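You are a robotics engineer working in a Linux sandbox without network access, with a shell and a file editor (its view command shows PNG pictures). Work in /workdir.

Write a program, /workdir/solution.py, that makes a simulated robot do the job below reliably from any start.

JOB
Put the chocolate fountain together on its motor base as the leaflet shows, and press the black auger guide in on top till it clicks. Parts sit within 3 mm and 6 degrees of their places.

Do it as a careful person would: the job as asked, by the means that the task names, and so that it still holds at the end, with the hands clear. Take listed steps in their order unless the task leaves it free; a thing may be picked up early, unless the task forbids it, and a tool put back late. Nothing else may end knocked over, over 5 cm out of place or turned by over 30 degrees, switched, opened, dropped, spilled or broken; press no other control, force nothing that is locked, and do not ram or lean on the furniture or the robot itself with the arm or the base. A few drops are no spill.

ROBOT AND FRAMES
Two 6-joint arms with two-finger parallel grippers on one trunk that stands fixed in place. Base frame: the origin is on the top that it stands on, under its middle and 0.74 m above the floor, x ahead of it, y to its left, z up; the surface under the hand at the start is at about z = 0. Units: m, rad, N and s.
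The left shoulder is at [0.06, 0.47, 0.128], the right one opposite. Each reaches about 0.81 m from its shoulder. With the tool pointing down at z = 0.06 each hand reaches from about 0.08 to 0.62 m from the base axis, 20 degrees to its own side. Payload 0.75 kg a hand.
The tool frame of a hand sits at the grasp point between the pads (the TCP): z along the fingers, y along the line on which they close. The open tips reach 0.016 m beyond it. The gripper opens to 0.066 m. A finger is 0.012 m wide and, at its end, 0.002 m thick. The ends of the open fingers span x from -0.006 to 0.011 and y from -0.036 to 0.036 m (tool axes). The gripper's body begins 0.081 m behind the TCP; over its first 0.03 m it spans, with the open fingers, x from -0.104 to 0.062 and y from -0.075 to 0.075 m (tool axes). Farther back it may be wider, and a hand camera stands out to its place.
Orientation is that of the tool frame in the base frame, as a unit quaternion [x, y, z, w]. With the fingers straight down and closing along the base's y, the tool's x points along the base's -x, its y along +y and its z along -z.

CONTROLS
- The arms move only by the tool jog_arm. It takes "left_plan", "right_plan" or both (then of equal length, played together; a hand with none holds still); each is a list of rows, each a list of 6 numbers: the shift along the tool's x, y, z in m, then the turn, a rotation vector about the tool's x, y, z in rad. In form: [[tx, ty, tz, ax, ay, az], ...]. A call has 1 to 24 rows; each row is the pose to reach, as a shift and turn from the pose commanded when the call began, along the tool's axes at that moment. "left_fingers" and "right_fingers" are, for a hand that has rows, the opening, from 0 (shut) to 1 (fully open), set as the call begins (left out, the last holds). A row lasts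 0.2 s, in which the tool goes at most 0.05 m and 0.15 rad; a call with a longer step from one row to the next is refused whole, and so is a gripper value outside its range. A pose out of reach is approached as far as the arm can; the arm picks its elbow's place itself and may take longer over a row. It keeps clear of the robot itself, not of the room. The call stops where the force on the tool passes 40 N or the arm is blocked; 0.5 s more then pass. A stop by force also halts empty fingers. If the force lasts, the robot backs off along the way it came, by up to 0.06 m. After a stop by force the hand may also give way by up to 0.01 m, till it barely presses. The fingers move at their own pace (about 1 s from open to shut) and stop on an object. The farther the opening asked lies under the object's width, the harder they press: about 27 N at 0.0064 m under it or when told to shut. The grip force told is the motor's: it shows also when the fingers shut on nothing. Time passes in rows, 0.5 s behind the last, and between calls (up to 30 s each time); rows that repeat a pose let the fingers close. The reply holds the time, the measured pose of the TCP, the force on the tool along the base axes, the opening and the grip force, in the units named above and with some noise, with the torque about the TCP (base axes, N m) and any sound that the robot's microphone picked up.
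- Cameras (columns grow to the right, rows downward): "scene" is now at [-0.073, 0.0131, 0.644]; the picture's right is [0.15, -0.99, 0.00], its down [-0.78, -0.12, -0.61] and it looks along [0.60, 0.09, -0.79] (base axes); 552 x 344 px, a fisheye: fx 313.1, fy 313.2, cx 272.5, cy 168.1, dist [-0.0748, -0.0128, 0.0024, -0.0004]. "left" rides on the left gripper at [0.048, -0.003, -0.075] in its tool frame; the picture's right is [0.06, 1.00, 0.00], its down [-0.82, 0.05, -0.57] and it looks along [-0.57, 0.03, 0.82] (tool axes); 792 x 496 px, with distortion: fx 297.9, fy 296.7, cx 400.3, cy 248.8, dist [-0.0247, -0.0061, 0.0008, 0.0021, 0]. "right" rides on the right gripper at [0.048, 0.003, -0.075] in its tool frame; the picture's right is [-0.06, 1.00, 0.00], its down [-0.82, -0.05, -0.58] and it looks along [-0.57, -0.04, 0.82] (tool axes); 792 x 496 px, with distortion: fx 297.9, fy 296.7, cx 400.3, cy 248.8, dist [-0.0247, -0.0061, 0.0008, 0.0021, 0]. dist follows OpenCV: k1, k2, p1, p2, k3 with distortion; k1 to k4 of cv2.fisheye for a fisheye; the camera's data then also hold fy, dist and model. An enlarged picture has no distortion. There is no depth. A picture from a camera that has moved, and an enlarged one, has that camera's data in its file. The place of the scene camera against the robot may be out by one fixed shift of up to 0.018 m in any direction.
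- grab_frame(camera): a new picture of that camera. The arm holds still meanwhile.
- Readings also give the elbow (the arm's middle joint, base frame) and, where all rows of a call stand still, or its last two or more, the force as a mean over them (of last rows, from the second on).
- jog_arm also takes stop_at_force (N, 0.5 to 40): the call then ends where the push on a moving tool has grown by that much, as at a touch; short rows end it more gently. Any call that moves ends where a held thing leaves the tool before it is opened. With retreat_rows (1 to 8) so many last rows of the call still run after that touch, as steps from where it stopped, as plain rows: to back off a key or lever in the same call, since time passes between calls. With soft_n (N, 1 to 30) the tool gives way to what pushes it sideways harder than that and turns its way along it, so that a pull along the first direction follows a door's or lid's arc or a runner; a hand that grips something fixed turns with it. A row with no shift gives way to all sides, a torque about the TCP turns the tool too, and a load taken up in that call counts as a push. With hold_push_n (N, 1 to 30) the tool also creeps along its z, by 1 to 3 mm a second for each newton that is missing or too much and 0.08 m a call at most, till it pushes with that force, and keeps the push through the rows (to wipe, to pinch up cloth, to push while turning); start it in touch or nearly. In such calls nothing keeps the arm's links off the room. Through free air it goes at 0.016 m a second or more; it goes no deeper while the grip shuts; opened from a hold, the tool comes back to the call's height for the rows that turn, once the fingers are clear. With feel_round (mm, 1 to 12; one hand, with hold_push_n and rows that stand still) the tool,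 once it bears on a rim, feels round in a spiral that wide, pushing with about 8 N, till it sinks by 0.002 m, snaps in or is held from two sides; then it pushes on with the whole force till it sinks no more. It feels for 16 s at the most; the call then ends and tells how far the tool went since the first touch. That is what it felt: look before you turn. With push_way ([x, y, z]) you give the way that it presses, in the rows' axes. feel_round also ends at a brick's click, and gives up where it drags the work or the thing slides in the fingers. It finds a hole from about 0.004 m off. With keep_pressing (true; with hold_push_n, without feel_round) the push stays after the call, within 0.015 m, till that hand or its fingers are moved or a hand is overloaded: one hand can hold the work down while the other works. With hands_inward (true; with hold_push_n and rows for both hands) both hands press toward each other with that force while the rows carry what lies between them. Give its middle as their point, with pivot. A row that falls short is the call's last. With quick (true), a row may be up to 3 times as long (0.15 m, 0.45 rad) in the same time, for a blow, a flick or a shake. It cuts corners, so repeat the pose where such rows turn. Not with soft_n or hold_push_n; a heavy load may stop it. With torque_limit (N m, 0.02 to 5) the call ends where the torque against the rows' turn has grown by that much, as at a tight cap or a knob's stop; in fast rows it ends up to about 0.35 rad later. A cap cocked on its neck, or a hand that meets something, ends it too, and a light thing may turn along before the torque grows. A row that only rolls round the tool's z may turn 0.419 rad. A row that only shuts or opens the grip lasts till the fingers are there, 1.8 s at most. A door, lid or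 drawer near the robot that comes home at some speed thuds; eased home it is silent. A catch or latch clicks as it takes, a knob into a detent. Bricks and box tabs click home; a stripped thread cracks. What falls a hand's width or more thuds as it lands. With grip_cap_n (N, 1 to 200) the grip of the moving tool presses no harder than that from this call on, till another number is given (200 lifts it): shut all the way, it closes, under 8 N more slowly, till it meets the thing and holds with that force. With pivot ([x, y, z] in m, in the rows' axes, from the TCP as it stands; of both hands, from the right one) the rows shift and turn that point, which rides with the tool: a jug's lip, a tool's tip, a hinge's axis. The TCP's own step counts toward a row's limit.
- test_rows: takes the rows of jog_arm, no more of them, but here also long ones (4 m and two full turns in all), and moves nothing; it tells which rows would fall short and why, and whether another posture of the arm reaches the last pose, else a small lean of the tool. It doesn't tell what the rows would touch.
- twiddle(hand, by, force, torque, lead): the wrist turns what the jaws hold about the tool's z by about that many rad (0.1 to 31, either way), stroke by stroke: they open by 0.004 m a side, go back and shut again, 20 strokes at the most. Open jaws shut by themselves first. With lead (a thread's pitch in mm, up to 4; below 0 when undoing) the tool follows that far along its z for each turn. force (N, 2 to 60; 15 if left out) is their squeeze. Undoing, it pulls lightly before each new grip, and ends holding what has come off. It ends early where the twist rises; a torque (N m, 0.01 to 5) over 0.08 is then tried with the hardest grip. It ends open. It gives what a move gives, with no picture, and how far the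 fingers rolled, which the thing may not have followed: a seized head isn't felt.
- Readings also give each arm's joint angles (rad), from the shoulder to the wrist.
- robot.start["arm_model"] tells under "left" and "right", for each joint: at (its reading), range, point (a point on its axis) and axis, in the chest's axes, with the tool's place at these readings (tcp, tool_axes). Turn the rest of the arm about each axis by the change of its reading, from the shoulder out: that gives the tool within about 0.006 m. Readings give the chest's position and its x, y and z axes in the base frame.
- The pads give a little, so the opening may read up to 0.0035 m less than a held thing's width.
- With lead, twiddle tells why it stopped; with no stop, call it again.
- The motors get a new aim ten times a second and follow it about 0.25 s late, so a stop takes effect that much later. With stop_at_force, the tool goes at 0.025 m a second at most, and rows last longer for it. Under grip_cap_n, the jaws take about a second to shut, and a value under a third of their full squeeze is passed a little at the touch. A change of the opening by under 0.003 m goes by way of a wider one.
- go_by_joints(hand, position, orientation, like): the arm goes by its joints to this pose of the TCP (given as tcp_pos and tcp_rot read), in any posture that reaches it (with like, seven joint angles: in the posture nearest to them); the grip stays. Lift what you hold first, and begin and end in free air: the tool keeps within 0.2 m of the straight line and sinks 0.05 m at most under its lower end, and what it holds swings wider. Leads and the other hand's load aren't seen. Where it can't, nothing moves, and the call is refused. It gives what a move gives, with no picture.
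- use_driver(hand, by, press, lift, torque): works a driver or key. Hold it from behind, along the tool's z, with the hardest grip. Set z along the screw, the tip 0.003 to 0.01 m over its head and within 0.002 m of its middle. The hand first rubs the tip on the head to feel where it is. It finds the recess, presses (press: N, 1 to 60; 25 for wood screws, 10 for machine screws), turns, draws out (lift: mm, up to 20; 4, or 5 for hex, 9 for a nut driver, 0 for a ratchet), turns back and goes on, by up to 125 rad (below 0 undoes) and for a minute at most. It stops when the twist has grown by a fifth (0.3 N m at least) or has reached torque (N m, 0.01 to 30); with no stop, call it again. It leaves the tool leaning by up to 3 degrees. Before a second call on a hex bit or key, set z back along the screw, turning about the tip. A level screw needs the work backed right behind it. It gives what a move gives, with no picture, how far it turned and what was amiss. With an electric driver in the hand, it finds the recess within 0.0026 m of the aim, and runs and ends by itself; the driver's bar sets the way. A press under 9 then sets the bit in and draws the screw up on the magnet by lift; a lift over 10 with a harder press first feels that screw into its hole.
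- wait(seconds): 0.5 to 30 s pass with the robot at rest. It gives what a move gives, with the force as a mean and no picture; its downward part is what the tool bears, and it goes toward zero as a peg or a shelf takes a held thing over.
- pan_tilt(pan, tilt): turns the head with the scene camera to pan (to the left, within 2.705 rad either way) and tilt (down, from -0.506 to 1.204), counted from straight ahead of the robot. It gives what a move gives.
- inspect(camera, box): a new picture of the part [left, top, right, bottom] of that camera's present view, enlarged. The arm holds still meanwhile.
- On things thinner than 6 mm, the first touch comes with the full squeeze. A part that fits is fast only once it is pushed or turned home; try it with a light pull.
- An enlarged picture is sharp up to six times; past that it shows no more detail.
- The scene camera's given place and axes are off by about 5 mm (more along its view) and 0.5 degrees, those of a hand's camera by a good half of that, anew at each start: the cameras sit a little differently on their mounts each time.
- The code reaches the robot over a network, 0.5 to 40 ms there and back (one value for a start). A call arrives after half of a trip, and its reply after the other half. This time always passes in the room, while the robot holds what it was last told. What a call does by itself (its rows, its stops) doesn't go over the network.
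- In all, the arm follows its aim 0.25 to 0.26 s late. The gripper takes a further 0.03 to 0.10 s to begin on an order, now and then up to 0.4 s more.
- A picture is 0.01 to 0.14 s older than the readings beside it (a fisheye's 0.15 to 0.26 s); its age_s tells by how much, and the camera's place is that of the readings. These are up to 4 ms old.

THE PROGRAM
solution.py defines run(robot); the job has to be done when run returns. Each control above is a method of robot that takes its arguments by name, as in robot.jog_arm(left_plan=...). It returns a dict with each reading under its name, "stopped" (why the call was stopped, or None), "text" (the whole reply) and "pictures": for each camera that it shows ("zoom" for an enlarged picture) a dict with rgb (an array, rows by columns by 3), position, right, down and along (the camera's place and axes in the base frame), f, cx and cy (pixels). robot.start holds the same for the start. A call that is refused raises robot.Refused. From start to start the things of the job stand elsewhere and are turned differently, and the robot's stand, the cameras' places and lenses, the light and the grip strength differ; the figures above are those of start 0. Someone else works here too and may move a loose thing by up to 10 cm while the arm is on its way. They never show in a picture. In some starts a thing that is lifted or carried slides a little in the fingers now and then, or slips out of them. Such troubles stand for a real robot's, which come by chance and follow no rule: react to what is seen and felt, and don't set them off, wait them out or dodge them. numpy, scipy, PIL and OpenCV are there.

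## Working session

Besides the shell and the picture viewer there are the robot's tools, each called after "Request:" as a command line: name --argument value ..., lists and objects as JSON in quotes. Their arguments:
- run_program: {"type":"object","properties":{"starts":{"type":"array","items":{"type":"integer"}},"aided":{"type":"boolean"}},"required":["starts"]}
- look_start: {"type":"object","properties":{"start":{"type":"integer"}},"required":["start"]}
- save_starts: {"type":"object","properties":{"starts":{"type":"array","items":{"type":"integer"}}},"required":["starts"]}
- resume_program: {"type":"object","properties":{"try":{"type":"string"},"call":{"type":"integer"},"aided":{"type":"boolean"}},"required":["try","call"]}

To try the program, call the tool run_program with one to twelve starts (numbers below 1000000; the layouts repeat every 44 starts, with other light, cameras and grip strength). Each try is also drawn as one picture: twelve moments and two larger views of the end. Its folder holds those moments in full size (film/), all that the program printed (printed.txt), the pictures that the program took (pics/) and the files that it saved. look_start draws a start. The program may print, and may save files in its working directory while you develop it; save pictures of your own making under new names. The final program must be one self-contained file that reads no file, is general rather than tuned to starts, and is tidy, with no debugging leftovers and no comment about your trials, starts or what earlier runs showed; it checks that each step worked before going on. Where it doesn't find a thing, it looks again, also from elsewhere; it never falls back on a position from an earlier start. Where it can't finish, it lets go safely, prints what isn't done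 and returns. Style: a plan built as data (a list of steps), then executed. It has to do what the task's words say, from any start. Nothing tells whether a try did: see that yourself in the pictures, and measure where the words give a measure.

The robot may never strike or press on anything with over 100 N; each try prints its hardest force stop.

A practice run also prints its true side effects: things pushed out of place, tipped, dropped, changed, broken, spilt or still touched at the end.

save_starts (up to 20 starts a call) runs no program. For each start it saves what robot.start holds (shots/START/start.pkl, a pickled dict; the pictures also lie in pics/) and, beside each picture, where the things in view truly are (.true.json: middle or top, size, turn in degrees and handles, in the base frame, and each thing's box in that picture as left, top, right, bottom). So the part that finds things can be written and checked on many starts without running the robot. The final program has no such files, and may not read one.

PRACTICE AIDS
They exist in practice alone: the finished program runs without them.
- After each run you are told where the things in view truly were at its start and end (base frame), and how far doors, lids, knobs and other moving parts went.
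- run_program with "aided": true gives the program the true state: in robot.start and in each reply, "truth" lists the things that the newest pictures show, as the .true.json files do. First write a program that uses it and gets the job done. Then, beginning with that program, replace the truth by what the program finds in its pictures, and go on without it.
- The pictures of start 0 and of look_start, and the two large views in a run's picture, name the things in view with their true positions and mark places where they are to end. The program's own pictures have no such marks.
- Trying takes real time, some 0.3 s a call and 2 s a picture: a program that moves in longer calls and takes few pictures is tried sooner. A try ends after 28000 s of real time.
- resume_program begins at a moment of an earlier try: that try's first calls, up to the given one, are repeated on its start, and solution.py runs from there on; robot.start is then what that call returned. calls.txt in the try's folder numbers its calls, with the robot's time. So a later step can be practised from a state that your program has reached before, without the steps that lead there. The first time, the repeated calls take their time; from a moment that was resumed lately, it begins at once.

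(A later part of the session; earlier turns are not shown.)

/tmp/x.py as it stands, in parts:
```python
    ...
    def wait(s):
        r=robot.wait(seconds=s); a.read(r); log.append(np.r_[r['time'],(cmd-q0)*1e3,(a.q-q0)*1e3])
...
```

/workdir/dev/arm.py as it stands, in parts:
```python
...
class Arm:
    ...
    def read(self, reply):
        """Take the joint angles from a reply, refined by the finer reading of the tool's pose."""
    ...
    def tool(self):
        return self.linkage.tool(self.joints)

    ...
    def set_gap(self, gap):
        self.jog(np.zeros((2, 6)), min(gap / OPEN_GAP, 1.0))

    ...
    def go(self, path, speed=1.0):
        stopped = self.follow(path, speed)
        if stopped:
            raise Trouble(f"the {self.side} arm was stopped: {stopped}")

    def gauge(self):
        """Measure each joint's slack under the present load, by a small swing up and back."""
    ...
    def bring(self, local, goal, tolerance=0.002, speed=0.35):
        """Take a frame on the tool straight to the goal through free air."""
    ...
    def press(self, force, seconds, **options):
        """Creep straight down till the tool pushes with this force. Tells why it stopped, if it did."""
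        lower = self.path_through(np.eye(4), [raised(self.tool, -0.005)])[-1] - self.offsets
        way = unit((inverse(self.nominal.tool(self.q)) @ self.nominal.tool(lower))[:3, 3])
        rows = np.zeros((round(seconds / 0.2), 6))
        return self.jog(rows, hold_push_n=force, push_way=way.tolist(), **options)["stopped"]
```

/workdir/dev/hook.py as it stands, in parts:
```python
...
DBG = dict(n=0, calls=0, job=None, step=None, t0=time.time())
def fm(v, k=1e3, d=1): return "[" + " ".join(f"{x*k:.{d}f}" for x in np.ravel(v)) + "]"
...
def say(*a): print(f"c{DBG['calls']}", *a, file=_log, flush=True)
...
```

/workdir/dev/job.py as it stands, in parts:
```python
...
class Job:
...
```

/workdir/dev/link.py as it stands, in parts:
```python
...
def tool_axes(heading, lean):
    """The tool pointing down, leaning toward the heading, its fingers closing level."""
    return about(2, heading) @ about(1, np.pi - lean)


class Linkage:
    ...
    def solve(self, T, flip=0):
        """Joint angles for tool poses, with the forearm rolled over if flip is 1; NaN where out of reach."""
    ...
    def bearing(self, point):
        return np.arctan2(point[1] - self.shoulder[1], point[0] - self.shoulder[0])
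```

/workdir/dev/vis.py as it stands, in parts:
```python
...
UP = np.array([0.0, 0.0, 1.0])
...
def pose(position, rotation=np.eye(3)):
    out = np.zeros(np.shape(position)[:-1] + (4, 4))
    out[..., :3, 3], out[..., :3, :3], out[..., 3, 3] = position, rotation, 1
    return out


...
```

```bash
cd /workdir/dev; cat shapes.py link.py hook.py; cat ../build.sh; cat ../sum.py; cat feas.py
```

```text
def tier_shape(rim, bore):
    collar = bore + 3.1
    dome = [(collar + (rim - collar) * s, z) for s, z in ((1, 0.5), (0.85, 7), (0.62, 14), (0.35, 18.5), (0, 20))]
    return Shape([(rim, 0)] + dome + [(collar, 33), (bore, 33), (bore, 16.7), (rim - 2, 0), (rim, 0)],
                 [(bore, 33), (collar, 33), (bore, 16.7), (collar, 20), (rim, 0.1)])


def column_shape(radii, ledges, bore):
    heights = [0] + ledges
    section = [(r, z) for r, low, high in zip(radii, heights, ledges) for z in (low, high)]
    return Shape([(bore, 0)] + section + [(bore, ledges[-1]), (bore, 0)], section + [(bore, ledges[-1])],
                 [(r, low + 1, r, high - 1) for r, low, high in zip(radii, heights, ledges)])


SHAPES = {
    "motor base": Shape([(0, 0), (73, 0), (73, 10.5), (60.1, 61.8), (7.6, 62), (7.6, 73), (6.6, 74), (4, 74), (4, 92),
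                         (0, 92)],
                        [(73, 0), (72.8, 10.5), (60.1, 61.8), (7.6, 62), (6.6, 74), (3.3, 92)],
                        [(72.5, 11.5, 60.3, 61), (7.6, 62, 7.6, 72.5), (4, 74.5, 4, 91)]),
    "basin": Shape([(8.35, 0), (60, 0), (90.4, 15.4), (99, 39), (101, 40), (101, 42), (96.5, 42), (87, 18), (60, 5),
                    (31.3, 4.8), (31.3, 17.6), (29.3, 17.6), (29.3, 4.2), (8.35, 4.2), (8.35, 0)],
                   [(101, 42), (101, 40), (96.5, 42), (90.4, 15.4), (31.3, 17.6), (29.3, 17.6), (31.3, 4.8),
                    (8.35, 4.2), (8.35, 1.8)]),
    "auger": Screw([(0, 0), (7.5, 0), (7.5, 24), (5, 28), (5, 128), (3, 128), (3, 140), (2, 142), (0, 142)],
                   [(7.5, 0), (5, 128), (3, 128), (2, 142)], [(7.5, 0, 7.5, 24), (5, 29, 5, 128), (3, 128, 3, 140)],
                   (14.25, 6, 122, 29, 2.5)),
    "auger stand": Shape([(0, 0), (35, 0), (35, 11), (34, 12), (0, 12)], [(35, 0), (34.8, 10.7)], [(35, 1, 35, 10)]),
    "column": column_shape([28, 25.4, 22.8, 20.1, 17.1], [57.6, 83.6, 109.6, 133.5, 148], 15),
    "large tier": tier_shape(72, 25.65),
    "medium tier": tier_shape(58, 23.1),
    "small tier": tier_shape(45, 20.5),
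    "crown": Shape([(17.9, 0), (22, 0), (22, 5), (28.5, 11.4), (29, 21), (27.4, 21), (26.6, 13.8), (17.9, 9),
                    (17.9, 0)],
                   [(29, 21), (27.4, 21), (28.5, 11.4), (26.6, 13.8), (17.9, 9), (17.9, 0), (22, 0), (22, 5)],
                   [(28.5, 12, 29, 21), (22, 0, 22, 5)]),
    "auger guide": Shape([(0, 0), (14.1, 0), (14.1, 7.6), (17, 7.6), (17, 10.6), (8.7, 12.5), (8.7, 32), (7, 34),
                          (0, 34)],
                         [(14.1, 0), (17, 7.6), (17, 10.6), (8.7, 12.5), (8.35, 32.4)],
                         [(8.7, 14, 8.7, 32), (14.1, 1, 14.1, 7.6)]),
}


# ---------------------------------------------------------------- arms

JOINTS = [0, 1, 3, 4, 5, 6]
OPEN_GAP = 0.066
PADS = np.array([0.003, 0.0, 0.010])
FINGER_BALLS = np.array([(3, 3, 9, 6), (3, 5, -3, 9), (3, 8, -20, 13), (-10, 12, -42, 13), (15, 12, -42, 13),
                         (-15, 14, -63, 15), (20, 14, -63, 15)]) / 1000
BODY_BALLS = np.array([(49, 0, -78, 15), (-85, -12, -122, 32), (-85, 12, -122, 32), (0, 0, -145, 36), (0, 0, -200, 40)]
                      + [(x, y, -100, 23) for x in (-13, 13) for y in (-58, -20, 20, 58)]) / 1000
FINGERS = slice(0, 2 * len(FINGER_BALLS))
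HAND = slice(0, FINGERS.stop + len(BODY_BALLS))
UPPER_ARM = slice(-5, None)


def tool_axes(heading, lean):
    """The tool pointing down, leaning toward the heading, its fingers closing level."""
    return about(2, heading) @ about(1, np.pi - lean)


class Linkage:
    """An arm's kinematics: waist, shoulder, elbow and a roll-pitch-roll wrist. All of it works on arrays."""

    def __init__(self, model, chest):
        points = np.array(model["point"])
        self.shoulder = points[1] + chest
        self.signs = np.ones(6)
        self.signs[[0, 3, 5]] = np.sign(model["axis"][0][2])
        upper = points[3] - points[1]
        self.upper = np.linalg.norm(upper)
        self.fore = np.linalg.norm(points[5] - points[3])
        self.hand = np.linalg.norm(model["tcp"] - points[5])
        waist = self.signs[0] * model["at"][0]
        self.bend = np.arctan2(upper[:2] @ (np.cos(waist), np.sin(waist)), upper[2]) - model["at"][1]
        self.limits = np.array(model["range"])[JOINTS].T

    def links(self, q):
        """The upper arm's corner, the elbow, the wrist and the tool's pose."""
        q = np.moveaxis(q, -1, 0)
        waist = about(2, q[0])
        corner = self.shoulder + waist @ about(1, q[1]) @ UP * self.upper * np.cos(self.bend)
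        elbow = self.shoulder + waist @ about(1, q[1] + self.bend) @ UP * self.upper
        forearm = waist @ about(1, q[1] + q[2])
        wrist = elbow + forearm @ UP * self.fore
        R = forearm @ about(2, q[3]) @ about(1, q[4]) @ about(2, q[5])
        return corner, elbow, wrist, pose(wrist + R @ UP * self.hand, R)

    def tool(self, q):
        return self.links(q)[3]

    def solve(self, T, flip=0):
        """Joint angles for tool poses, with the forearm rolled over if flip is 1; NaN where out of reach."""
        x, y, z = np.moveaxis(T[..., :3, 3] - T[..., :3, 2] * self.hand - self.shoulder, -1, 0)
        cosine = (x * x + y * y + z * z - self.upper ** 2 - self.fore ** 2) / (2 * self.upper * self.fore)
        knee = np.arccos(np.where(abs(cosine) < 1, cosine, np.nan))
        rise = np.arctan2(np.hypot(x, y), z) - np.arctan2(self.fore * np.sin(knee), self.upper + self.fore * cosine)
        waist = np.arctan2(y, x)
        W = about(1, -rise - knee) @ about(2, -waist) @ T[..., :3, :3]
        roll = wrapped(np.arctan2(W[..., 1, 2], W[..., 0, 2]) + flip * np.pi)
        W = about(2, -roll) @ W
        return np.stack([waist, rise - self.bend, knee + self.bend, roll, np.arctan2(W[..., 0, 2], W[..., 2, 2]),
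                         np.arctan2(W[..., 1, 0], W[..., 1, 1])], -1)

    def jacobian(self, q, point=(0, 0, 0)):
        """How a point of the tool shifts and turns with each joint."""
        T, moved = self.tool(q), self.tool(q + 1e-5 * np.eye(6))
        shifts = (moved - T)[:, :3] @ np.r_[point, 1]
        return np.c_[shifts, rotation_vector(moved[:, :3, :3] @ T[:3, :3].T)].T * 1e5

    def balls(self, q, gap=OPEN_GAP):
        """Balls (x, y, z, radius) that cover the fingers, the hand's body, the forearm and the upper arm."""
        corner, elbow, wrist, T = self.links(q)
        finger = FINGER_BALLS + (0, gap / 2, 0, 0)
        hand = np.vstack([finger, finger * (1, -1, 1, 1), BODY_BALLS])
        centres = [hand[:, :3] @ np.swapaxes(T[..., :3, :3], -1, -2) + T[..., None, :3, 3]]
        for low, high in ((wrist, elbow), (self.shoulder + 0 * corner, corner)):
            centres.append(low[..., None, :] + np.linspace(0.2, 1, 5)[:, None] * (high - low)[..., None, :])
        centres = np.concatenate(centres, -2)
        radii = np.broadcast_to(np.r_[hand[:, 3], [0.035] * 10][:, None], centres.shape[:-1] + (1,))
        return np.concatenate([centres, radii], -1)

    def bearing(self, point):
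        return np.arctan2(point[1] - self.shoulder[1], point[0] - self.shoulder[0])


# ================================================================ DEBUG (not in the final program)
import pickle, os, sys, time, traceback
DBG = dict(n=0, calls=0, job=None, step=None, t0=time.time())
def fm(v, k=1e3, d=1): return "[" + " ".join(f"{x*k:.{d}f}" for x in np.ravel(v)) + "]"
_log = open("dbg.txt", "w")
def say(*a): print(f"c{DBG['calls']}", *a, file=_log, flush=True)
def _overlay(view, shape, T, others):
    im = cv2.cvtColor(np.uint8(view.rgb), cv2.COLOR_RGB2BGR)
    for u in view.project(outline(view, shape, T, others, 7)[0]): cv2.circle(im, tuple(int(x) for x in np.round(u * 16)), 14, (0, 0, 255), -1, cv2.LINE_AA, 4)
    return im
_seek = seek
def seek(views, shape, starts, half, sigma, others=()):
    t = time.process_time(); fit = _seek(views, shape, starts, half, sigma, others); DBG['n'] += 1
    name = next((k for k, s in SHAPES.items() if s is shape), type(shape).__name__); who = sys._getframe(1).f_code.co_name
    txt = f"#{DBG['n']} {who} {name} score {fit.score:.2f} n{fit.count} moved {fm(way_to(starts[0], fit.pose)[:5])}"
    job, step = DBG['job'], DBG['step']
    if step and name == step.part and who not in ('look_before_grip', 'check_grip', 'confirm'):
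        txt += " SEAT " + fm(-way_to(fit.pose, job.goal(step, 0.0))[:5], d=1)
    if who in ('sight', 'inspect'): txt += " A " + ' '.join(DBG.pop('anch', []))
    if who != 'anchor': say(txt)
    os.makedirs("dbg", exist_ok=True)
    for k, v in enumerate(views): cv2.imwrite(f"dbg/{DBG['n']:03d}_{k}.jpg", _overlay(v, shape, fit.pose, others))
    if KEEP:
        pickle.dump(dict(name=name, who=who, pics=[(cv2.imencode('.png', np.uint8(v.rgb))[1], v.f, v.cx, v.cy, v.camera) for v in views], starts=starts, half=half, sigma=sigma, pose=fit.pose, score=fit.score,
                         others=[(next((k for k, s in SHAPES.items() if s is o), None) or o.balls, T) for o, T in others]), open(f"dbg/{DBG['n']:03d}.pkl", "wb"))
    return fit
class Counted:
    def __init__(s, robot): s.robot = robot; s.start = robot.start; s.Refused = robot.Refused
    def __getattr__(s, name):
        def call(**k):
            r = getattr(s.robot, name)(**k); DBG['calls'] += 1; DBG['last'] = r
            if r.get('stopped'): say("STOPPED", name, r['stopped'].replace('; the commanded pose is now the measured one', ''))
            for line in r['text'].split('\n'):
                if any(w in line.lower() for w in ('sound', 'click', 'thud', 'heard', 'felt')): say("TEXT", line[:300])
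            return r
        return call
def _wrap(cls, name, after):
    old = getattr(cls, name)
    def new(self, *a, **k):
        c = DBG['calls']; r = old(self, *a, **k); after(self, r, DBG['calls'] - c, *a, **k); return r
    setattr(cls, name, new)
_wrap(Arm, 'follow', lambda s, r, n, path, *a, **k: sys._getframe(3).f_code.co_name not in ('gauge', 'travel') and say(" ", s.side, sys._getframe(3).f_code.co_name, "miss", fm(way_to(s.tool, s.linkage.tool(path[-1]))[:5]), "F", fm(s.force, 1), "gap", fm(s.gap)))
_wrap(Arm, 'gauge', lambda s, r, n: say('  gauge', n, fm(s.slack), 'q', fm(s.q, 1, 2)))
_wrap(Arm, 'press', lambda s, r, n, *a, **k: say("  press", a, k or '', "F", fm(s.force, 1), "gap", fm(s.gap), "z %.1f" % (s.tool[2, 3] * 1e3), [l[-26:] for l in DBG['last']['text'].split('\n') if 'first touch' in l] or ''))
_wrap(Arm, 'set_gap', lambda s, r, n, o: say("  fingers", o, "gap", fm(s.gap)))
_wrap(Job, 'choose', lambda s, r, n, *a, **k: r and say("move", a[0].part, f"{r.cost:.2f}", r.arm.side, fm(r.start, 1, 2), fm(r.end, 1, 2), fm([r.lift, r.drop], d=0)))
_anchor = Cell.anchor
def anchor(self, view, host, half=0.0):
    b = view.camera; r = _anchor(self, view, host, half); T = self.poses[DBG['step'].part]
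    DBG.setdefault('anch', []).append(fm(way_to(T, view.camera @ inverse(b) @ T)[:3]) if r else 'no'); return r
Cell.anchor = anchor
_settle = Cell.settle
def settle(self):
    b = {h: a.tool for h, a in self.arms.items()}; _settle(self)
    d = {h: way_to(b[h], a.tool)[:3] for h, a in self.arms.items()}
    if max(abs(x).max() for x in d.values()) > 0.0008: say("  creep", *[fm(x) for x in d.values()])
Cell.settle = settle
def _dump(job, tag):
    st = dict(arms={h: {k: v for k, v in a.__dict__.items() if k not in ('robot', 'nominal', 'linkage')} | dict(shoulder=a.linkage.shoulder) for h, a in job.cell.arms.items()},
              cell={k: v for k, v in job.cell.__dict__.items() if k not in ('robot', 'arms')}, job={},
              start=job.robot.start, dbg=dict(n=DBG['n'], calls=DBG['calls']), done=tag)
    pickle.dump(st, open(f"state_{DBG['calls']}.pkl", "wb")); say("=====", tag, f"state_{DBG['calls']} real {time.time()-DBG['t0']:.0f}s cpu {time.process_time():.0f}s", {h: fm(a.offsets, d=0) for h, a in job.cell.arms.items()})
_fit_part = Job.fit_part
def fit_part(self, step):
    if step.part in self.cell.tower: return True
    DBG['step'] = step; _dump(self, step.part)
    if STOP == step.part: raise SystemExit
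    return _fit_part(self, step)
Job.fit_part = fit_part
_recover = Job.recover
def recover(self, step):
    say("TROUBLE", sys.exc_info()[1]); return _recover(self, step)
Job.recover = recover
_init, _prepare = Job.__init__, Job.prepare
def init(self, robot):
    robot = Counted(robot); st = None
    if RESUME: st = pickle.load(open(RESUME, 'rb')); now = robot.start; robot.start = st['start']
    _init(self, robot); DBG['job'] = self
    if st:
        self.cell.__dict__.update(st['cell']); self.__dict__.update(st['job']); DBG.update(st['dbg'])
        for h, a in self.cell.arms.items(): a.linkage.shoulder = st['arms'][h].pop('shoulder'); a.__dict__.update(st['arms'][h])
Job.__init__ = init
Job.prepare = lambda self: None if RESUME else _prepare(self)
_run = run
def run(robot):
    try: _run(robot)
    except SystemExit: pass
    except Exception: say(' / '.join(l.strip() for l in traceback.format_exc().split('\n') if l.startswith('  File') or not l.startswith(' ')).replace('File "solution.py", ', '')); print('EXC')
    say("END", f"real {time.time()-DBG['t0']:.0f}s")
#!/bin/bash
# ./build.sh final | ./build.sh ['RESUME="..."; STOP="..."']
cd /workdir/dev; cat head.py vis.py shapes.py link.py arm.py room.py cell.py job.py > ../solution.py
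if [ "$1" != final ]; then echo -e "\nRESUME = STOP = None; KEEP = True; TRIMS = False\n$1" >> ../solution.py; cat hook.py >> ../solution.py; [ -n "$2" ] && cat $2 >> ../solution.py; fi; python3 -m py_compile ../solution.py
#!/usr/bin/env python3
import sys,glob,re
pre=sys.argv[1] if len(sys.argv)>1 else sorted(glob.glob('/workdir/runs/*'))[-1].split('/')[-1][:3]
dirs=[d for d in sorted(glob.glob('/workdir/runs/*')) if d.split('/')[-1][:3]>=pre and (len(sys.argv)<3 or d.split('/')[-1][:3]<=sys.argv[2])]
for d in dirs:
    try: L=open(d+'/dbg.txt').read().split('\n')
    except OSError: continue
    out=[]; notes=[]; cur=None
    for l in L:
        if '=====' in l:
            m=re.match(r'c(\d+) ===== (.*) state',l); cur=dict(n=m[2].split()[-1][:5] if 'tier' not in m[2] else m[2][:5],c=int(m[1]),p=0,f=0,seat='',side='',low=1); out.append(cur)
        elif cur:
            if ' move ' in l: cur['side']+='L' if ' left ' in l else 'R'
            if 'press (7' in l: cur['p']+=1; cur['f']+='feel' in l
            m=re.search(r'(sight|check_grip|look_before_grip|inspect) .* score ([\d.]+)',l)
            if m: cur['low']=min(cur['low'],float(m[2]))
            m=re.search(r'inspect .*SEAT \[(\S+) (\S+) (\S+) (\S+) (\S+)\]',l)
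            if m: v=[float(x) for x in m.groups()]; cur['seat']='%.1f/%.1f/%.0f'%((v[0]**2+v[1]**2)**.5,v[2],(v[3]**2+v[4]**2)**.5)
        if any(w in l for w in ('TROUBLE','Traceback','TEXT','END')) or ('STOPPED' in l and 'sank and bears' not in l): notes.append(l[:260])
    print(d.split('/')[-1],' | '.join(f"{c['n']} {c['side']} p{c['p']}{'f%d'%c['f'] if c['f'] else ''} {c['low']:.2f} {c['seat']}" for c in out))
    for n in notes: print('     ',n)
exec(open('/workdir/dev/lib.py').read())
import json,time,glob
class R: pass
def layout(n):
    tr={}
    for f in glob.glob('/workdir/shots/%d/pics/*.true.json'%n): tr.update({t['name']:t for t in json.load(open(f))['things']})
    tr.setdefault('auger stand',tr['auger'])
    r=R(); r.start=pickle.load(open('/workdir/shots/%d/start.pkl'%n,'rb')); job=Job(r); c=job.cell
    for name in SHAPES: c.poses[name]=pose(np.r_[tr[TRUE.get(name,name)]['centre'][:2],0.012*(name=='auger')])
    c.fence_in()
    for a in c.arms.values():
        def follow(path,*x,a=a,**k): a.q=path[-1]
        a.follow=follow
    return job,c
if __name__=='__main__':
  for n in range(30):
    job,c=layout(n); out=[]; t=time.time()
    try:
        for a in c.arms.values(): job.stand_by(a,(0.27,0,0.05),extra=[(0.25, 0.0, 0.45, 0.16)])
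    except Trouble as e: out.append(str(e))
    for step in PLAN:
        try: job.withdraw()
        except Trouble as e: out.append('W!')
        m=job.choose(step,job.goal(step,0)); M=[m] if m else []
        if M:
            m=M[0]; T=m.arm.linkage.tool(m.start); grip=pose(PADS-T[:3,:3].T@UP*step.grip,T[:3,:3].T)
            p1=c.room(m.arm).route(m.arm.linkage,m.arm.joints,m.start); p2=c.room(m.arm,[step.part]).route(m.arm.linkage,m.start,m.end,.04,(grip,SHAPES[step.part].radius)); m.arm.q=m.end
            out.append('%s%.1f/%+.0f%s%s'%(m.arm.side[0].upper(),m.cost,np.degrees(np.arctan2(-T[2,0],-T[2,2]))*-1*-1,'' if p1 else ' a!','' if p2 else ' b!'))
        else: out.append('---')
        c.poses[step.part]=job.goal(step,0); c.tower.append(step.part)
    print('%2d'%n,' '.join('%-13s'%o for o in out),'%.1fs'%(time.time()-t))
```

```bash
cd /workdir; grep -l go_by_joints -r dev v runs/*/calls.txt 2>/dev/null | head; ls runs | tail -30 | tr '\n' ' '; grep -h STOPPED runs/01[5-8]*/dbg.txt | cut -c1-250 | head -12; sed -n '/===== large/,/===== medium/p' runs/018_start1/dbg.txt | cut -c1-200
```

```text
003_start7 004_start7 005_start7 006_start0 006_start1 006_start10 006_start17 006_start2 006_start21 006_start5 006_start8 007_start16 008_start3 009_start4 010_start3 011_start3 012_start3 013_start3 014_start3 015_start3 016_start3 017_start3 018_start0 018_start1 018_start2 018_start4 c76 STOPPED jog_arm stopped in row 6 (left hand): it sank and bears again, or is held from two sides; the commanded pose is now the measured one
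c146 STOPPED jog_arm stopped in row 6 (right hand): it sank and bears again, or is held from two sides
c218 ===== large tier state_218 real 493s cpu 16s {'left': '[1 6 -0 14 -8 -44]', 'right': '[14 -1 1 -72 22 45]'}
c219 #72 follow_tower Stack score 0.70 n734 moved [-0.1 -0.3 -0.1 1.8 3.2]
c219 move large tier 1.01 left [-1.22 0.81 0.90 0.00 0.73 -0.00] [-0.81 -0.27 1.83 -0.53 1.10 0.89] [60 139]
c221 #73 train_on_tower Stack score 0.66 n341 moved [-0.9 2.9 -0.9 -9.6 2.0]
c222 #74 train_on_tower Stack score 0.65 n560 moved [-0.2 1.0 0.6 1.4 -0.1]
c225   gauge 2 [4.5 14.8 3.5 4.9 1.0 1.5] q [-1.22 0.83 0.90 0.00 0.75 0.04]
c227 #75 look_before_grip large tier score 0.73 n246 moved [-1.1 0.1 -1.8 -5.9 3.0]
c228   left bring miss [1.6 1.4 -2.1 1.4 -3.4] F [0.6 -1.9 2.4] gap [65.9]
c230 #76 look_before_grip large tier score 0.74 n255 moved [-0.3 -0.3 0.2 1.7 -0.4]
c231   left pick miss [-1.6 0.1 -0.3 0.1 2.9] F [0.1 -2.1 2.2] gap [65.9]
c233 #77 look_before_grip large tier score 0.61 n187 moved [0.2 0.4 -0.2 2.3 2.2]
c234   fingers 0.0 gap [56.2]
c235   left pick miss [0.6 -3.1 7.0 -18.0 -3.6] F [1.3 0.8 -5.4] gap [56.2]
c237 #78 check_grip large tier score 0.56 n244 moved [1.5 0.5 -0.6 -6.2 -6.3]
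c240   gauge 2 [5.9 6.3 7.6 1.4 1.0 3.9] q [-0.78 -0.28 1.85 -0.59 1.09 0.98]
c242 #79 check_grip large tier score 0.62 n248 moved [0.2 0.6 0.0 -0.7 -1.8]
c246 #81 sight large tier score 0.70 n539 moved [-0.3 -1.4 0.7 1.5 1.8] SEAT [0.9 2.6 137.3 -27.5 12.2] A [-0.6 0.0 -0.2] [0.1 -1.3 0.4] no
c247   left bring miss [0.5 -0.6 -2.2 6.9 -1.8] F [1.3 0.3 1.1] gap [56.2]
c248   left bring miss [-0.1 0.4 1.2 -3.3 -3.0] F [0.1 0.4 2.8] gap [56.2]
c252 #83 sight large tier score 0.66 n635 moved [-0.1 -0.2 0.0 -2.7 -0.5] SEAT [-0.3 -0.4 54.5 1.3 7.1] A [-0.4 0.1 0.0] [0.0 0.6 -0.2] [0.1 -1.7 0.2]
c253   press (7, 3.6)  F [0.5 1.1 4.5] gap [56.2] z 150.4 
c254   press (1, 2.0)  F [0.6 1.6 4.7] gap [56.2] z 150.0 
c258 #85 sight large tier score 0.66 n595 moved [0.0 3.8 -0.1 93.7 -10.4] SEAT [0.1 2.3 4.8 92.2 -10.1] A [-1.0 1.2 0.4] [0.4 -1.0 0.5] [-0.4 2.5 -0.2]
c259   left bring miss [0.2 0.3 1.9 -7.5 -4.5] F [2.7 -4.7 -0.7] gap [56.2]
c263 #87 sight large tier score 0.62 n625 moved [0.6 -0.1 0.5 -3.7 1.6] SEAT [0.3 -0.0 8.5 3.4 3.9] A [-1.4 1.0 0.7] [0.1 0.1 0.3] [0.4 0.5 1.7]
c264   press (7, 3.6)  F [-2.2 3.4 9.0] gap [56.2] z 142.9 
c265   press (1, 2.0)  F [-1.6 0.5 3.8] gap [56.2] z 142.8 
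c269 #89 sight large tier score 0.58 n617 moved [0.3 0.5 0.4 12.1 3.9] SEAT [0.3 -0.2 0.0 -4.8 4.1] A [-1.2 1.1 0.6] [-0.1 -0.2 0.6] [0.7 1.0 1.4]
c270   fingers 0.066 gap [65.9]
c271   left rise miss [-3.0 -0.3 6.0 -14.8 2.8] F [0.5 -0.1 -3.9] gap [65.9]
c275 #90 inspect large tier score 0.69 n554 moved [-0.7 -0.1 0.1 3.1 -0.7] SEAT [-0.3 -0.3 0.2 -1.7 3.3] A [-1.3 1.1 0.2] [-0.2 0.3 0.3]
c275 ===== medium tier state_275 real 649s cpu 20s {'left': '[-1 1 -6 56 2 -67]', 'right': '[13 -0 3 -71 20 42]'}
```

```bash
cd /workdir; cat > dev/x_gbj.py <<'EOF'

def run(robot):
    job = Job(robot); cell = job.cell; arm = cell.arms['right']; rb = job.robot
    def show(tag, r):
        arm.read(r)
        say(tag, 't', r['time'], 'pos', fm(r['right_tcp_pos']), 'q', fm(arm.q, 1e3, 0), 'F', fm(r['right_ft_force'], 1), 'T', fm(r['right_torque'], 1, 2), r['stopped'])
    def here(r, dz=0.0, like=True):
        k = dict(like=list(r['right_joint angles'])) if like else {}
        try:
            return rb.go_by_joints(hand='right', position=list(np.array(r['right_tcp_pos']) + (0, 0, dz)), orientation=list(r['right_tcp_rot']), **k)
        except robot.Refused as e:
            say('REFUSED', e); return rb.wait(seconds=0.5)
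    r = rb.wait(seconds=0.5); show('wait', r)
    r0 = r
    r = here(r0); show('gbj0', r); say(r['text'])
    r = here(r0, 0.005); show('gbj+5', r)
    r = here(r0, 0.010); show('gbj+10', r)
    r = here(r0, 0.0); show('gbj0', r)
    r = here(r0, -0.01); show('gbj-10', r)
    r = here(r0, 0.0); show('gbj0', r)
    arm.set_gap(0)
    p = np.array([0.275, -0.19, 0.10])
    R = tool_axes(arm.linkage.bearing(p), 0.3)
    arm.go([arm.linkage.solve(pose(p, R))])
    arm.gauge()
    for mode in ('gbj', 'stop', 'stopup', 'none'):
        arm.bring(np.eye(4), pose((0.275, -0.19, 0.045), R), 0.003); show('above', DBG['last'])
        arm.press(7, 3.6); r = DBG['last']; show('pressed', r); 
        if mode == 'gbj': say(r['text'])
        if mode == 'gbj':
            r = here(r); show('gbj', r)
        elif mode == 'stop':
            way = arm.tool[:3, :3].T @ -UP
            r = rb.jog_arm(right_plan=[list(way * 0.003 * k) + [0, 0, 0] for k in range(1, 6)], stop_at_force=0.5); show('stop', r); say(r['text'])
        elif mode == 'stopup':
            way = arm.tool[:3, :3].T @ UP
            r = rb.jog_arm(right_plan=[list(way * 0.001 * k) + [0, 0, 0] for k in range(1, 3)], stop_at_force=0.5); show('stopup', r)
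        r = rb.wait(seconds=0.5); show('wait', r)
        way = arm.tool[:3, :3].T @ UP
        for k in range(6):
            r = rb.jog_arm(right_plan=[list(way * 0.005) + [0, 0, 0]] * 2); show('up5', r)
EOF
./build.sh '' /workdir/dev/x_gbj.py
```

```text
(no output)
```

Request:
run_program --starts '[0]' --aided true

```text
start 0: the program ran to its end; ended at 69 s after 53 calls; force stops 0; side effects: none; picture: runs/019_start0/film.png
truly, at the start (base frame, m): fountain motor base middle [0.295, 0.152, 0.046], turned -89.0 degrees; fountain basin middle [0.399, 0.389, 0.021], turned -87.0 degrees; auger middle [0.159, 0.272, 0.083], turned -104.0 degrees; fountain column middle [0.138, 0.089, 0.074], turned -140.0 degrees; large tier middle [0.413, -0.191, 0.017], turned 14.0 degrees; medium tier middle [0.431, -0.009, 0.017], turned -101.0 degrees; small tier middle [0.166, -0.171, 0.017], turned 79.0 degrees; crown middle [0.225, -0.042, 0.011], turned -163.0 degrees; auger guide middle [0.412, 0.186, 0.017], turned -71.0 degrees; auger stand middle [0.159, 0.272, 0.015], turned -104.0 degrees; leaflet middle [0.619, 0.11, 0.133], turned -90.0 degrees; purple tea tin middle [0.345, -0.34, 0.03], turned -65.0 degrees; green tea tin middle [0.435, -0.34, 0.03], turned -92.0 degrees
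truly, at the end (base frame, m): fountain motor base middle [0.295, 0.152, 0.046], turned -89.0 degrees; fountain basin middle [0.399, 0.389, 0.021], turned -87.0 degrees; auger middle [0.159, 0.272, 0.083], turned -104.0 degrees; fountain column middle [0.138, 0.089, 0.074], turned -140.0 degrees; large tier middle [0.413, -0.191, 0.017], turned 14.0 degrees; medium tier middle [0.431, -0.009, 0.017], turned -101.0 degrees; small tier middle [0.166, -0.171, 0.017], turned 79.0 degrees; crown middle [0.225, -0.042, 0.011], turned -163.0 degrees; auger guide middle [0.412, 0.186, 0.017], turned -71.0 degrees; purple tea tin middle [0.345, -0.34, 0.03], turned -65.0 degrees; green tea tin middle [0.435, -0.34, 0.03], turned -92.0 degrees; tea scoop middle [0.245, -0.43, 0.009], turned -90.0 degrees; red tea tin middle [0.345, -0.425, 0.03], turned -74.0 degrees; yellow tea tin middle [0.435, -0.425, 0.03], turned -101.0 degrees; blue tea tin middle [0.345, -0.51, 0.03], turned -83.0 degrees; auger stand middle [0.159, 0.272, 0.015], turned -104.0 degrees
```

```bash
cd /workdir; cat $(ls -d runs/* | tail -1)/dbg.txt | cut -c1-260
```

```text
c1 wait t 1.1 pos [286.5 -22.1 230.1] q [1103 607 662 -2 1895 1092] F [-1.1 -1.9 -1.6] T [0.11 0.02 -0.02] None
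c2 gbj0 t 1.8 pos [286.6 -21.8 225.2] q [1103 616 663 -2 1898 1092] F [0.4 0.4 2.6] T [-0.08 0.04 -0.02] None
c2 time: 1.8
left_tcp_pos: [0.3165, 0.2752, 0.3271]
left_tcp_rot: [0.0, 1.0, 0.006, -0.008]
left_ft_force: [-1.0, 1.1, -1.8]
left_torque: [-0.09, -0.01, -0.01]
left_finger_gap: 0.066
left_gripper_force: 0.1
left_joint angles: [0.651, -0.059, 0.0, 1.306, 0.0, 1.916, 0.649]
left_elbow: [0.093, 0.445, 0.431]
right_tcp_pos: [0.2866, -0.0218, 0.2252]
right_tcp_rot: [-0.005, 1.0, -0.016, -0.007]
right_ft_force: [0.4, 0.4, 2.6]
right_torque: [-0.08, 0.04, -0.02]
right_finger_gap: 0.066
right_gripper_force: 0.1
right_joint angles: [1.103, 0.616, 0.0, 0.663, -0.002, 1.899, 1.091]
right_elbow: [0.1599, -0.2721, 0.338]
chest position: [-0.0001, 0.0, 0.1282]
chest axes: [[1.0, 0.0, 0.0], [0.0, 1.0, 0.0], [0.0, 0.0, 1.0]]
head pan, tilt: [0.15, 0.913]
c3 gbj+5 t 2.5 pos [286.1 -22.8 225.9] q [1103 628 641 -2 1921 1092] F [-5.8 -11.7 -6.1] T [0.12 -0.02 -0.02] None
c4 gbj+10 t 3.3 pos [286.5 -21.9 231.3] q [1103 646 589 -2 1953 1092] F [-6.3 -10.3 -4.9] T [0.05 -0.02 -0.01] None
c5 gbj0 t 4.1 pos [287.8 -19.2 214.4] q [1104 644 652 -2 1903 1091] F [7.0 12.1 5.3] T [-0.09 0.04 0.01] None
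c6 gbj-10 t 4.9 pos [287.6 -19.9 201.3] q [1103 627 727 -1 1852 1091] F [6.8 14.1 4.0] T [-0.07 0.06 0.01] None
c7 gbj0 t 5.7 pos [286.6 -21.8 215.3] q [1103 627 679 -2 1893 1092] F [-2.7 -6.5 -4.5] T [0.08 -0.02 -0.03] None
c8   fingers 0 gap [0.0]
c9   right run miss [2.3 -3.4 0.8 -16.3 1.2] F [3.1 5.7 -0.6] gap [0.0]
c11   gauge 2 [6.3 7.7 7.4 4.7 1.0 2.5] q [0.91 -0.10 2.17 0.01 0.76 -0.00]
c12   right bring miss [0.2 0.5 -0.4 -0.5 1.6] F [1.0 0.6 3.7] gap [0.0]
c12 above t 15.7 pos [274.8 -190.5 45.4] q [916 9 2254 -2 577 3] F [1.0 0.6 3.7] T [-0.07 0.09 0.05] None
c13   press (7, 3.6)  F [-2.8 -6.6 20.6] gap [0.0] z 17.3 
c13 pressed t 19.8 pos [275.1 -190.4 17.3] q [916 79 2291 -3 464 5] F [-2.8 -6.6 20.6] T [-0.33 0.27 0.05] None
c13 time: 19.8
left_tcp_pos: [0.3164, 0.275, 0.3275]
left_tcp_rot: [0.001, 1.0, 0.006, -0.007]
left_ft_force: [-0.8, 0.2, -0.4]
left_mean force: [-0.39, 0.4, -0.64]
left_torque: [-0.03, -0.04, 0.0]
left_finger_gap: 0.066
left_gripper_force: 0.1
left_joint angles: [0.651, -0.059, 0.0, 1.304, -0.002, 1.916, 0.649]
left_elbow: [0.093, 0.445, 0.431]
right_tcp_pos: [0.2751, -0.1904, 0.0173]
right_tcp_rot: [-0.436, 0.887, 0.067, 0.138]
right_ft_force: [-2.8, -6.6, 20.6]
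right_mean force: [0.1, -1.93, 7.78]
right_torque: [-0.33, 0.27, 0.05]
right_finger_gap: 0.0
right_gripper_force: 21.4
right_joint angles: [0.916, 0.079, 0.0, 2.29, -0.003, 0.464, 0.005]
right_elbow: [0.11, -0.4041, 0.4219]
right joints allow a turn about the tool's z of: [2.967, -2.967]
chest position: [-0.0001, 0.0, 0.1282]
chest axes: [[1.0, 0.0, 0.0002], [0.0, 1.0, -0.0001], [-0.0002, 0.0001, 1.0]]
head pan, tilt: [0.15, 0.913]
c14 gbj t 20.5 pos [275.1 -190.4 17.4] q [916 79 2291 -3 464 5] F [-0.9 -1.2 7.6] T [0.00 0.02 -0.01] None
c15 wait t 21.5 pos [275.1 -190.4 17.4] q [916 79 2291 -5 464 5] F [-0.3 0.0 7.0] T [-0.04 0.03 0.01] None
c16 up5 t 22.4 pos [274.0 -191.6 17.2] q [916 78 2290 -5 474 6] F [1.7 1.4 -1.2] T [0.14 -0.06 0.00] None
c17 up5 t 23.4 pos [271.2 -195.2 17.6] q [916 73 2289 -4 503 6] F [0.9 0.8 -4.5] T [0.05 -0.06 0.01] None
c18 up5 t 24.3 pos [270.2 -196.6 21.1] q [917 61 2288 -5 521 5] F [0.7 1.2 -5.1] T [0.10 -0.07 0.00] None
c19 up5 t 25.2 pos [270.0 -196.7 26.1] q [917 47 2283 -5 540 5] F [0.3 0.3 -5.9] T [0.08 -0.08 -0.02] None
c20 up5 t 26.1 pos [270.3 -196.2 30.4] q [917 38 2275 -5 558 5] F [-0.3 -0.7 -3.7] T [0.05 -0.04 -0.01] None
c21 up5 t 27.0 pos [270.2 -196.2 35.8] q [917 24 2270 -5 576 5] F [0.0 0.4 -5.5] T [0.07 -0.06 0.00] None
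c22   right bring miss [-5.1 -4.8 -9.4 -23.0 15.0] F [-1.6 1.2 -4.7] gap [0.0]
c23   right land miss [0.0 0.5 -1.0 -1.9 3.0] F [0.3 2.0 3.4] gap [0.0]
c23 above t 29.9 pos [275.0 -190.5 46.0] q [916 7 2254 -2 577 12] F [0.3 2.0 3.4] T [-0.12 0.06 -0.05] None
c24   press (7, 3.6)  F [-6.7 -6.7 22.0] gap [0.0] z 17.0 
c24 pressed t 34.0 pos [275.3 -190.7 17.0] q [914 80 2291 -1 464 11] F [-6.7 -6.7 22.0] T [-0.38 0.33 0.00] None
c25 STOPPED jog_arm stopped in row 2 (right hand): the force on the tool changed by as much as was asked; the commanded pose now lies on the row's line, as far along as the tool got
c25 stop t 34.9 pos [275.0 -191.0 17.1] q [914 79 2290 -1 468 11] F [-1.1 0.7 0.3] T [0.06 -0.08 -0.02] stopped in row 2 (right hand): the force on the tool changed by as much as was asked; the commanded pose now lies on the row's line, as far along as the too
c25 time: 34.9
left_tcp_pos: [0.3164, 0.275, 0.3276]
left_tcp_rot: [0.001, 1.0, 0.007, -0.007]
left_ft_force: [-0.2, 0.3, -0.4]
left_torque: [-0.02, 0.02, 0.01]
left_finger_gap: 0.066
left_gripper_force: 0.0
left_joint angles: [0.651, -0.059, 0.0, 1.304, -0.002, 1.916, 0.649]
left_elbow: [0.093, 0.445, 0.431]
right_tcp_pos: [0.275, -0.191, 0.0171]
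right_tcp_rot: [-0.431, 0.889, 0.068, 0.136]
right_ft_force: [-1.1, 0.7, 0.3]
right_torque: [0.06, -0.08, -0.02]
right_finger_gap: 0.0
right_gripper_force: 20.8
right_joint angles: [0.915, 0.079, 0.0, 2.29, -0.002, 0.468, 0.01]
right_elbow: [0.1109, -0.4039, 0.4219]
right joints allow a turn about the tool's z of: [2.967, -2.967]
chest position: [-0.0001, 0.0, 0.1282]
chest axes: [[1.0, 0.0, 0.0], [0.0, 1.0, 0.0], [0.0, 0.0, 1.0]]
head pan, tilt: [0.15, 0.913]
stopped in row 2 (right hand): the force on the tool changed by as much as was asked; the commanded pose now lies on the row's line, as far along as the tool got
c26 wait t 35.9 pos [273.7 -192.6 17.0] q [914 80 2285 0 490 10] F [-1.8 -0.4 -0.8] T [0.06 -0.08 -0.05] None
c27 up5 t 36.8 pos [272.2 -194.6 17.3] q [914 77 2284 0 505 11] F [-0.4 0.8 -4.0] T [0.08 -0.07 -0.08] None
c28 up5 t 37.7 pos [271.3 -195.5 19.7] q [914 70 2280 1 524 8] F [-0.7 0.8 -4.3] T [0.07 -0.06 -0.07] None
c29 up5 t 38.6 pos [271.3 -196.1 25.9] q [913 52 2277 2 543 7] F [-1.2 0.6 -4.5] T [0.07 -0.11 -0.03] None
c30 up5 t 39.5 pos [271.5 -195.9 30.3] q [913 42 2270 2 561 7] F [-0.5 -1.0 -5.1] T [0.09 -0.05 -0.02] None
c31 up5 t 40.4 pos [271.8 -195.5 35.7] q [913 30 2262 2 582 7] F [-0.5 0.0 -4.7] T [0.06 -0.03 -0.03] None
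c32 up5 t 41.4 pos [271.3 -196.2 41.1] q [913 14 2259 2 600 7] F [-1.0 0.4 -4.2] T [0.05 -0.04 -0.02] None
c33   right bring miss [-3.8 -3.7 -8.3 -17.5 18.2] F [-0.4 -1.0 -4.4] gap [0.0]
c34   right land miss [-0.3 -1.3 -1.4 -7.2 3.9] F [1.5 -0.1 3.5] gap [0.0]
c34 above t 44.0 pos [275.3 -188.7 46.4] q [917 9 2251 2 573 3] F [1.5 -0.1 3.5] T [-0.11 0.07 0.06] None
c35   press (7, 3.6)  F [-4.4 -7.4 22.5] gap [0.0] z 16.9 
c35 pressed t 48.1 pos [274.7 -188.3 16.9] q [919 82 2290 0 457 7] F [-4.4 -7.4 22.5] T [-0.41 0.28 0.03] None
c36 stopup t 49.0 pos [274.7 -188.3 16.9] q [920 82 2290 -1 456 8] F [-4.8 -6.3 19.6] T [-0.30 0.26 -0.01] None
c37 wait t 50.0 pos [274.7 -188.3 16.9] q [920 82 2290 -1 456 8] F [-3.3 -6.0 19.5] T [-0.35 0.27 -0.03] None
c38 up5 t 51.0 pos [274.6 -188.3 17.0] q [920 82 2290 -2 457 9] F [-0.6 -2.4 3.4] T [0.11 -0.09 0.06] None
c39 up5 t 51.9 pos [273.1 -190.3 17.2] q [920 80 2286 -2 480 9] F [1.6 1.1 -2.1] T [0.08 -0.10 0.04] None
c40 up5 t 52.8 pos [270.8 -193.0 18.8] q [921 72 2285 -2 503 9] F [0.4 0.0 -4.1] T [0.02 -0.09 0.03] None
c41 up5 t 53.7 pos [270.4 -193.6 23.7] q [920 57 2283 -2 521 9] F [1.6 -0.4 -4.4] T [0.06 -0.08 0.05] None
c42 up5 t 54.6 pos [270.1 -193.8 28.7] q [921 44 2278 -1 540 9] F [0.2 -1.3 -5.3] T [0.06 -0.09 0.01] None
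c43 up5 t 55.5 pos [269.8 -194.3 33.4] q [921 30 2274 -2 558 10] F [0.4 -0.9 -3.8] T [0.06 -0.12 0.11] None
c44   right bring miss [-4.7 -5.6 -8.7 -19.1 14.8] F [-1.0 0.7 -4.8] gap [0.0]
c45   right land miss [0.6 0.3 -0.7 -4.4 1.4] F [0.0 1.5 3.7] gap [0.0]
c45 above t 58.4 pos [274.4 -190.3 45.7] q [916 7 2256 3 574 10] F [0.0 1.5 3.7] T [-0.13 0.07 -0.04] None
c46   press (7, 3.6)  F [-6.3 -7.0 23.1] gap [0.0] z 16.9 
c46 pressed t 62.5 pos [274.7 -190.3 16.9] q [915 80 2292 5 463 7] F [-6.3 -7.0 23.1] T [-0.39 0.31 0.03] None
c47 wait t 63.5 pos [274.7 -190.3 16.9] q [915 80 2292 5 462 7] F [-5.7 -7.0 22.9] T [-0.38 0.29 0.01] None
c48 up5 t 64.4 pos [274.7 -190.3 17.0] q [914 79 2292 6 462 7] F [-3.8 -2.1 7.1] T [-0.01 -0.03 -0.02] None
c49 up5 t 65.3 pos [273.8 -191.4 17.2] q [914 78 2290 7 475 8] F [-0.8 1.7 -0.8] T [0.09 -0.10 -0.06] None
c50 up5 t 66.2 pos [271.6 -194.6 18.2] q [914 72 2288 7 503 7] F [-0.5 1.6 -4.2] T [0.08 -0.05 -0.05] None
c51 up5 t 67.1 pos [270.9 -195.2 22.0] q [914 60 2285 7 519 8] F [0.3 0.1 -4.1] T [0.08 -0.04 -0.02] None
c52 up5 t 68.0 pos [270.6 -195.7 26.4] q [914 48 2281 7 537 7] F [-0.7 -0.5 -4.9] T [0.12 -0.03 0.00] None
c53 up5 t 69.0 pos [270.3 -195.8 31.5] q [914 34 2276 7 556 8] F [0.5 0.1 -4.4] T [0.10 -0.03 -0.02] None
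```

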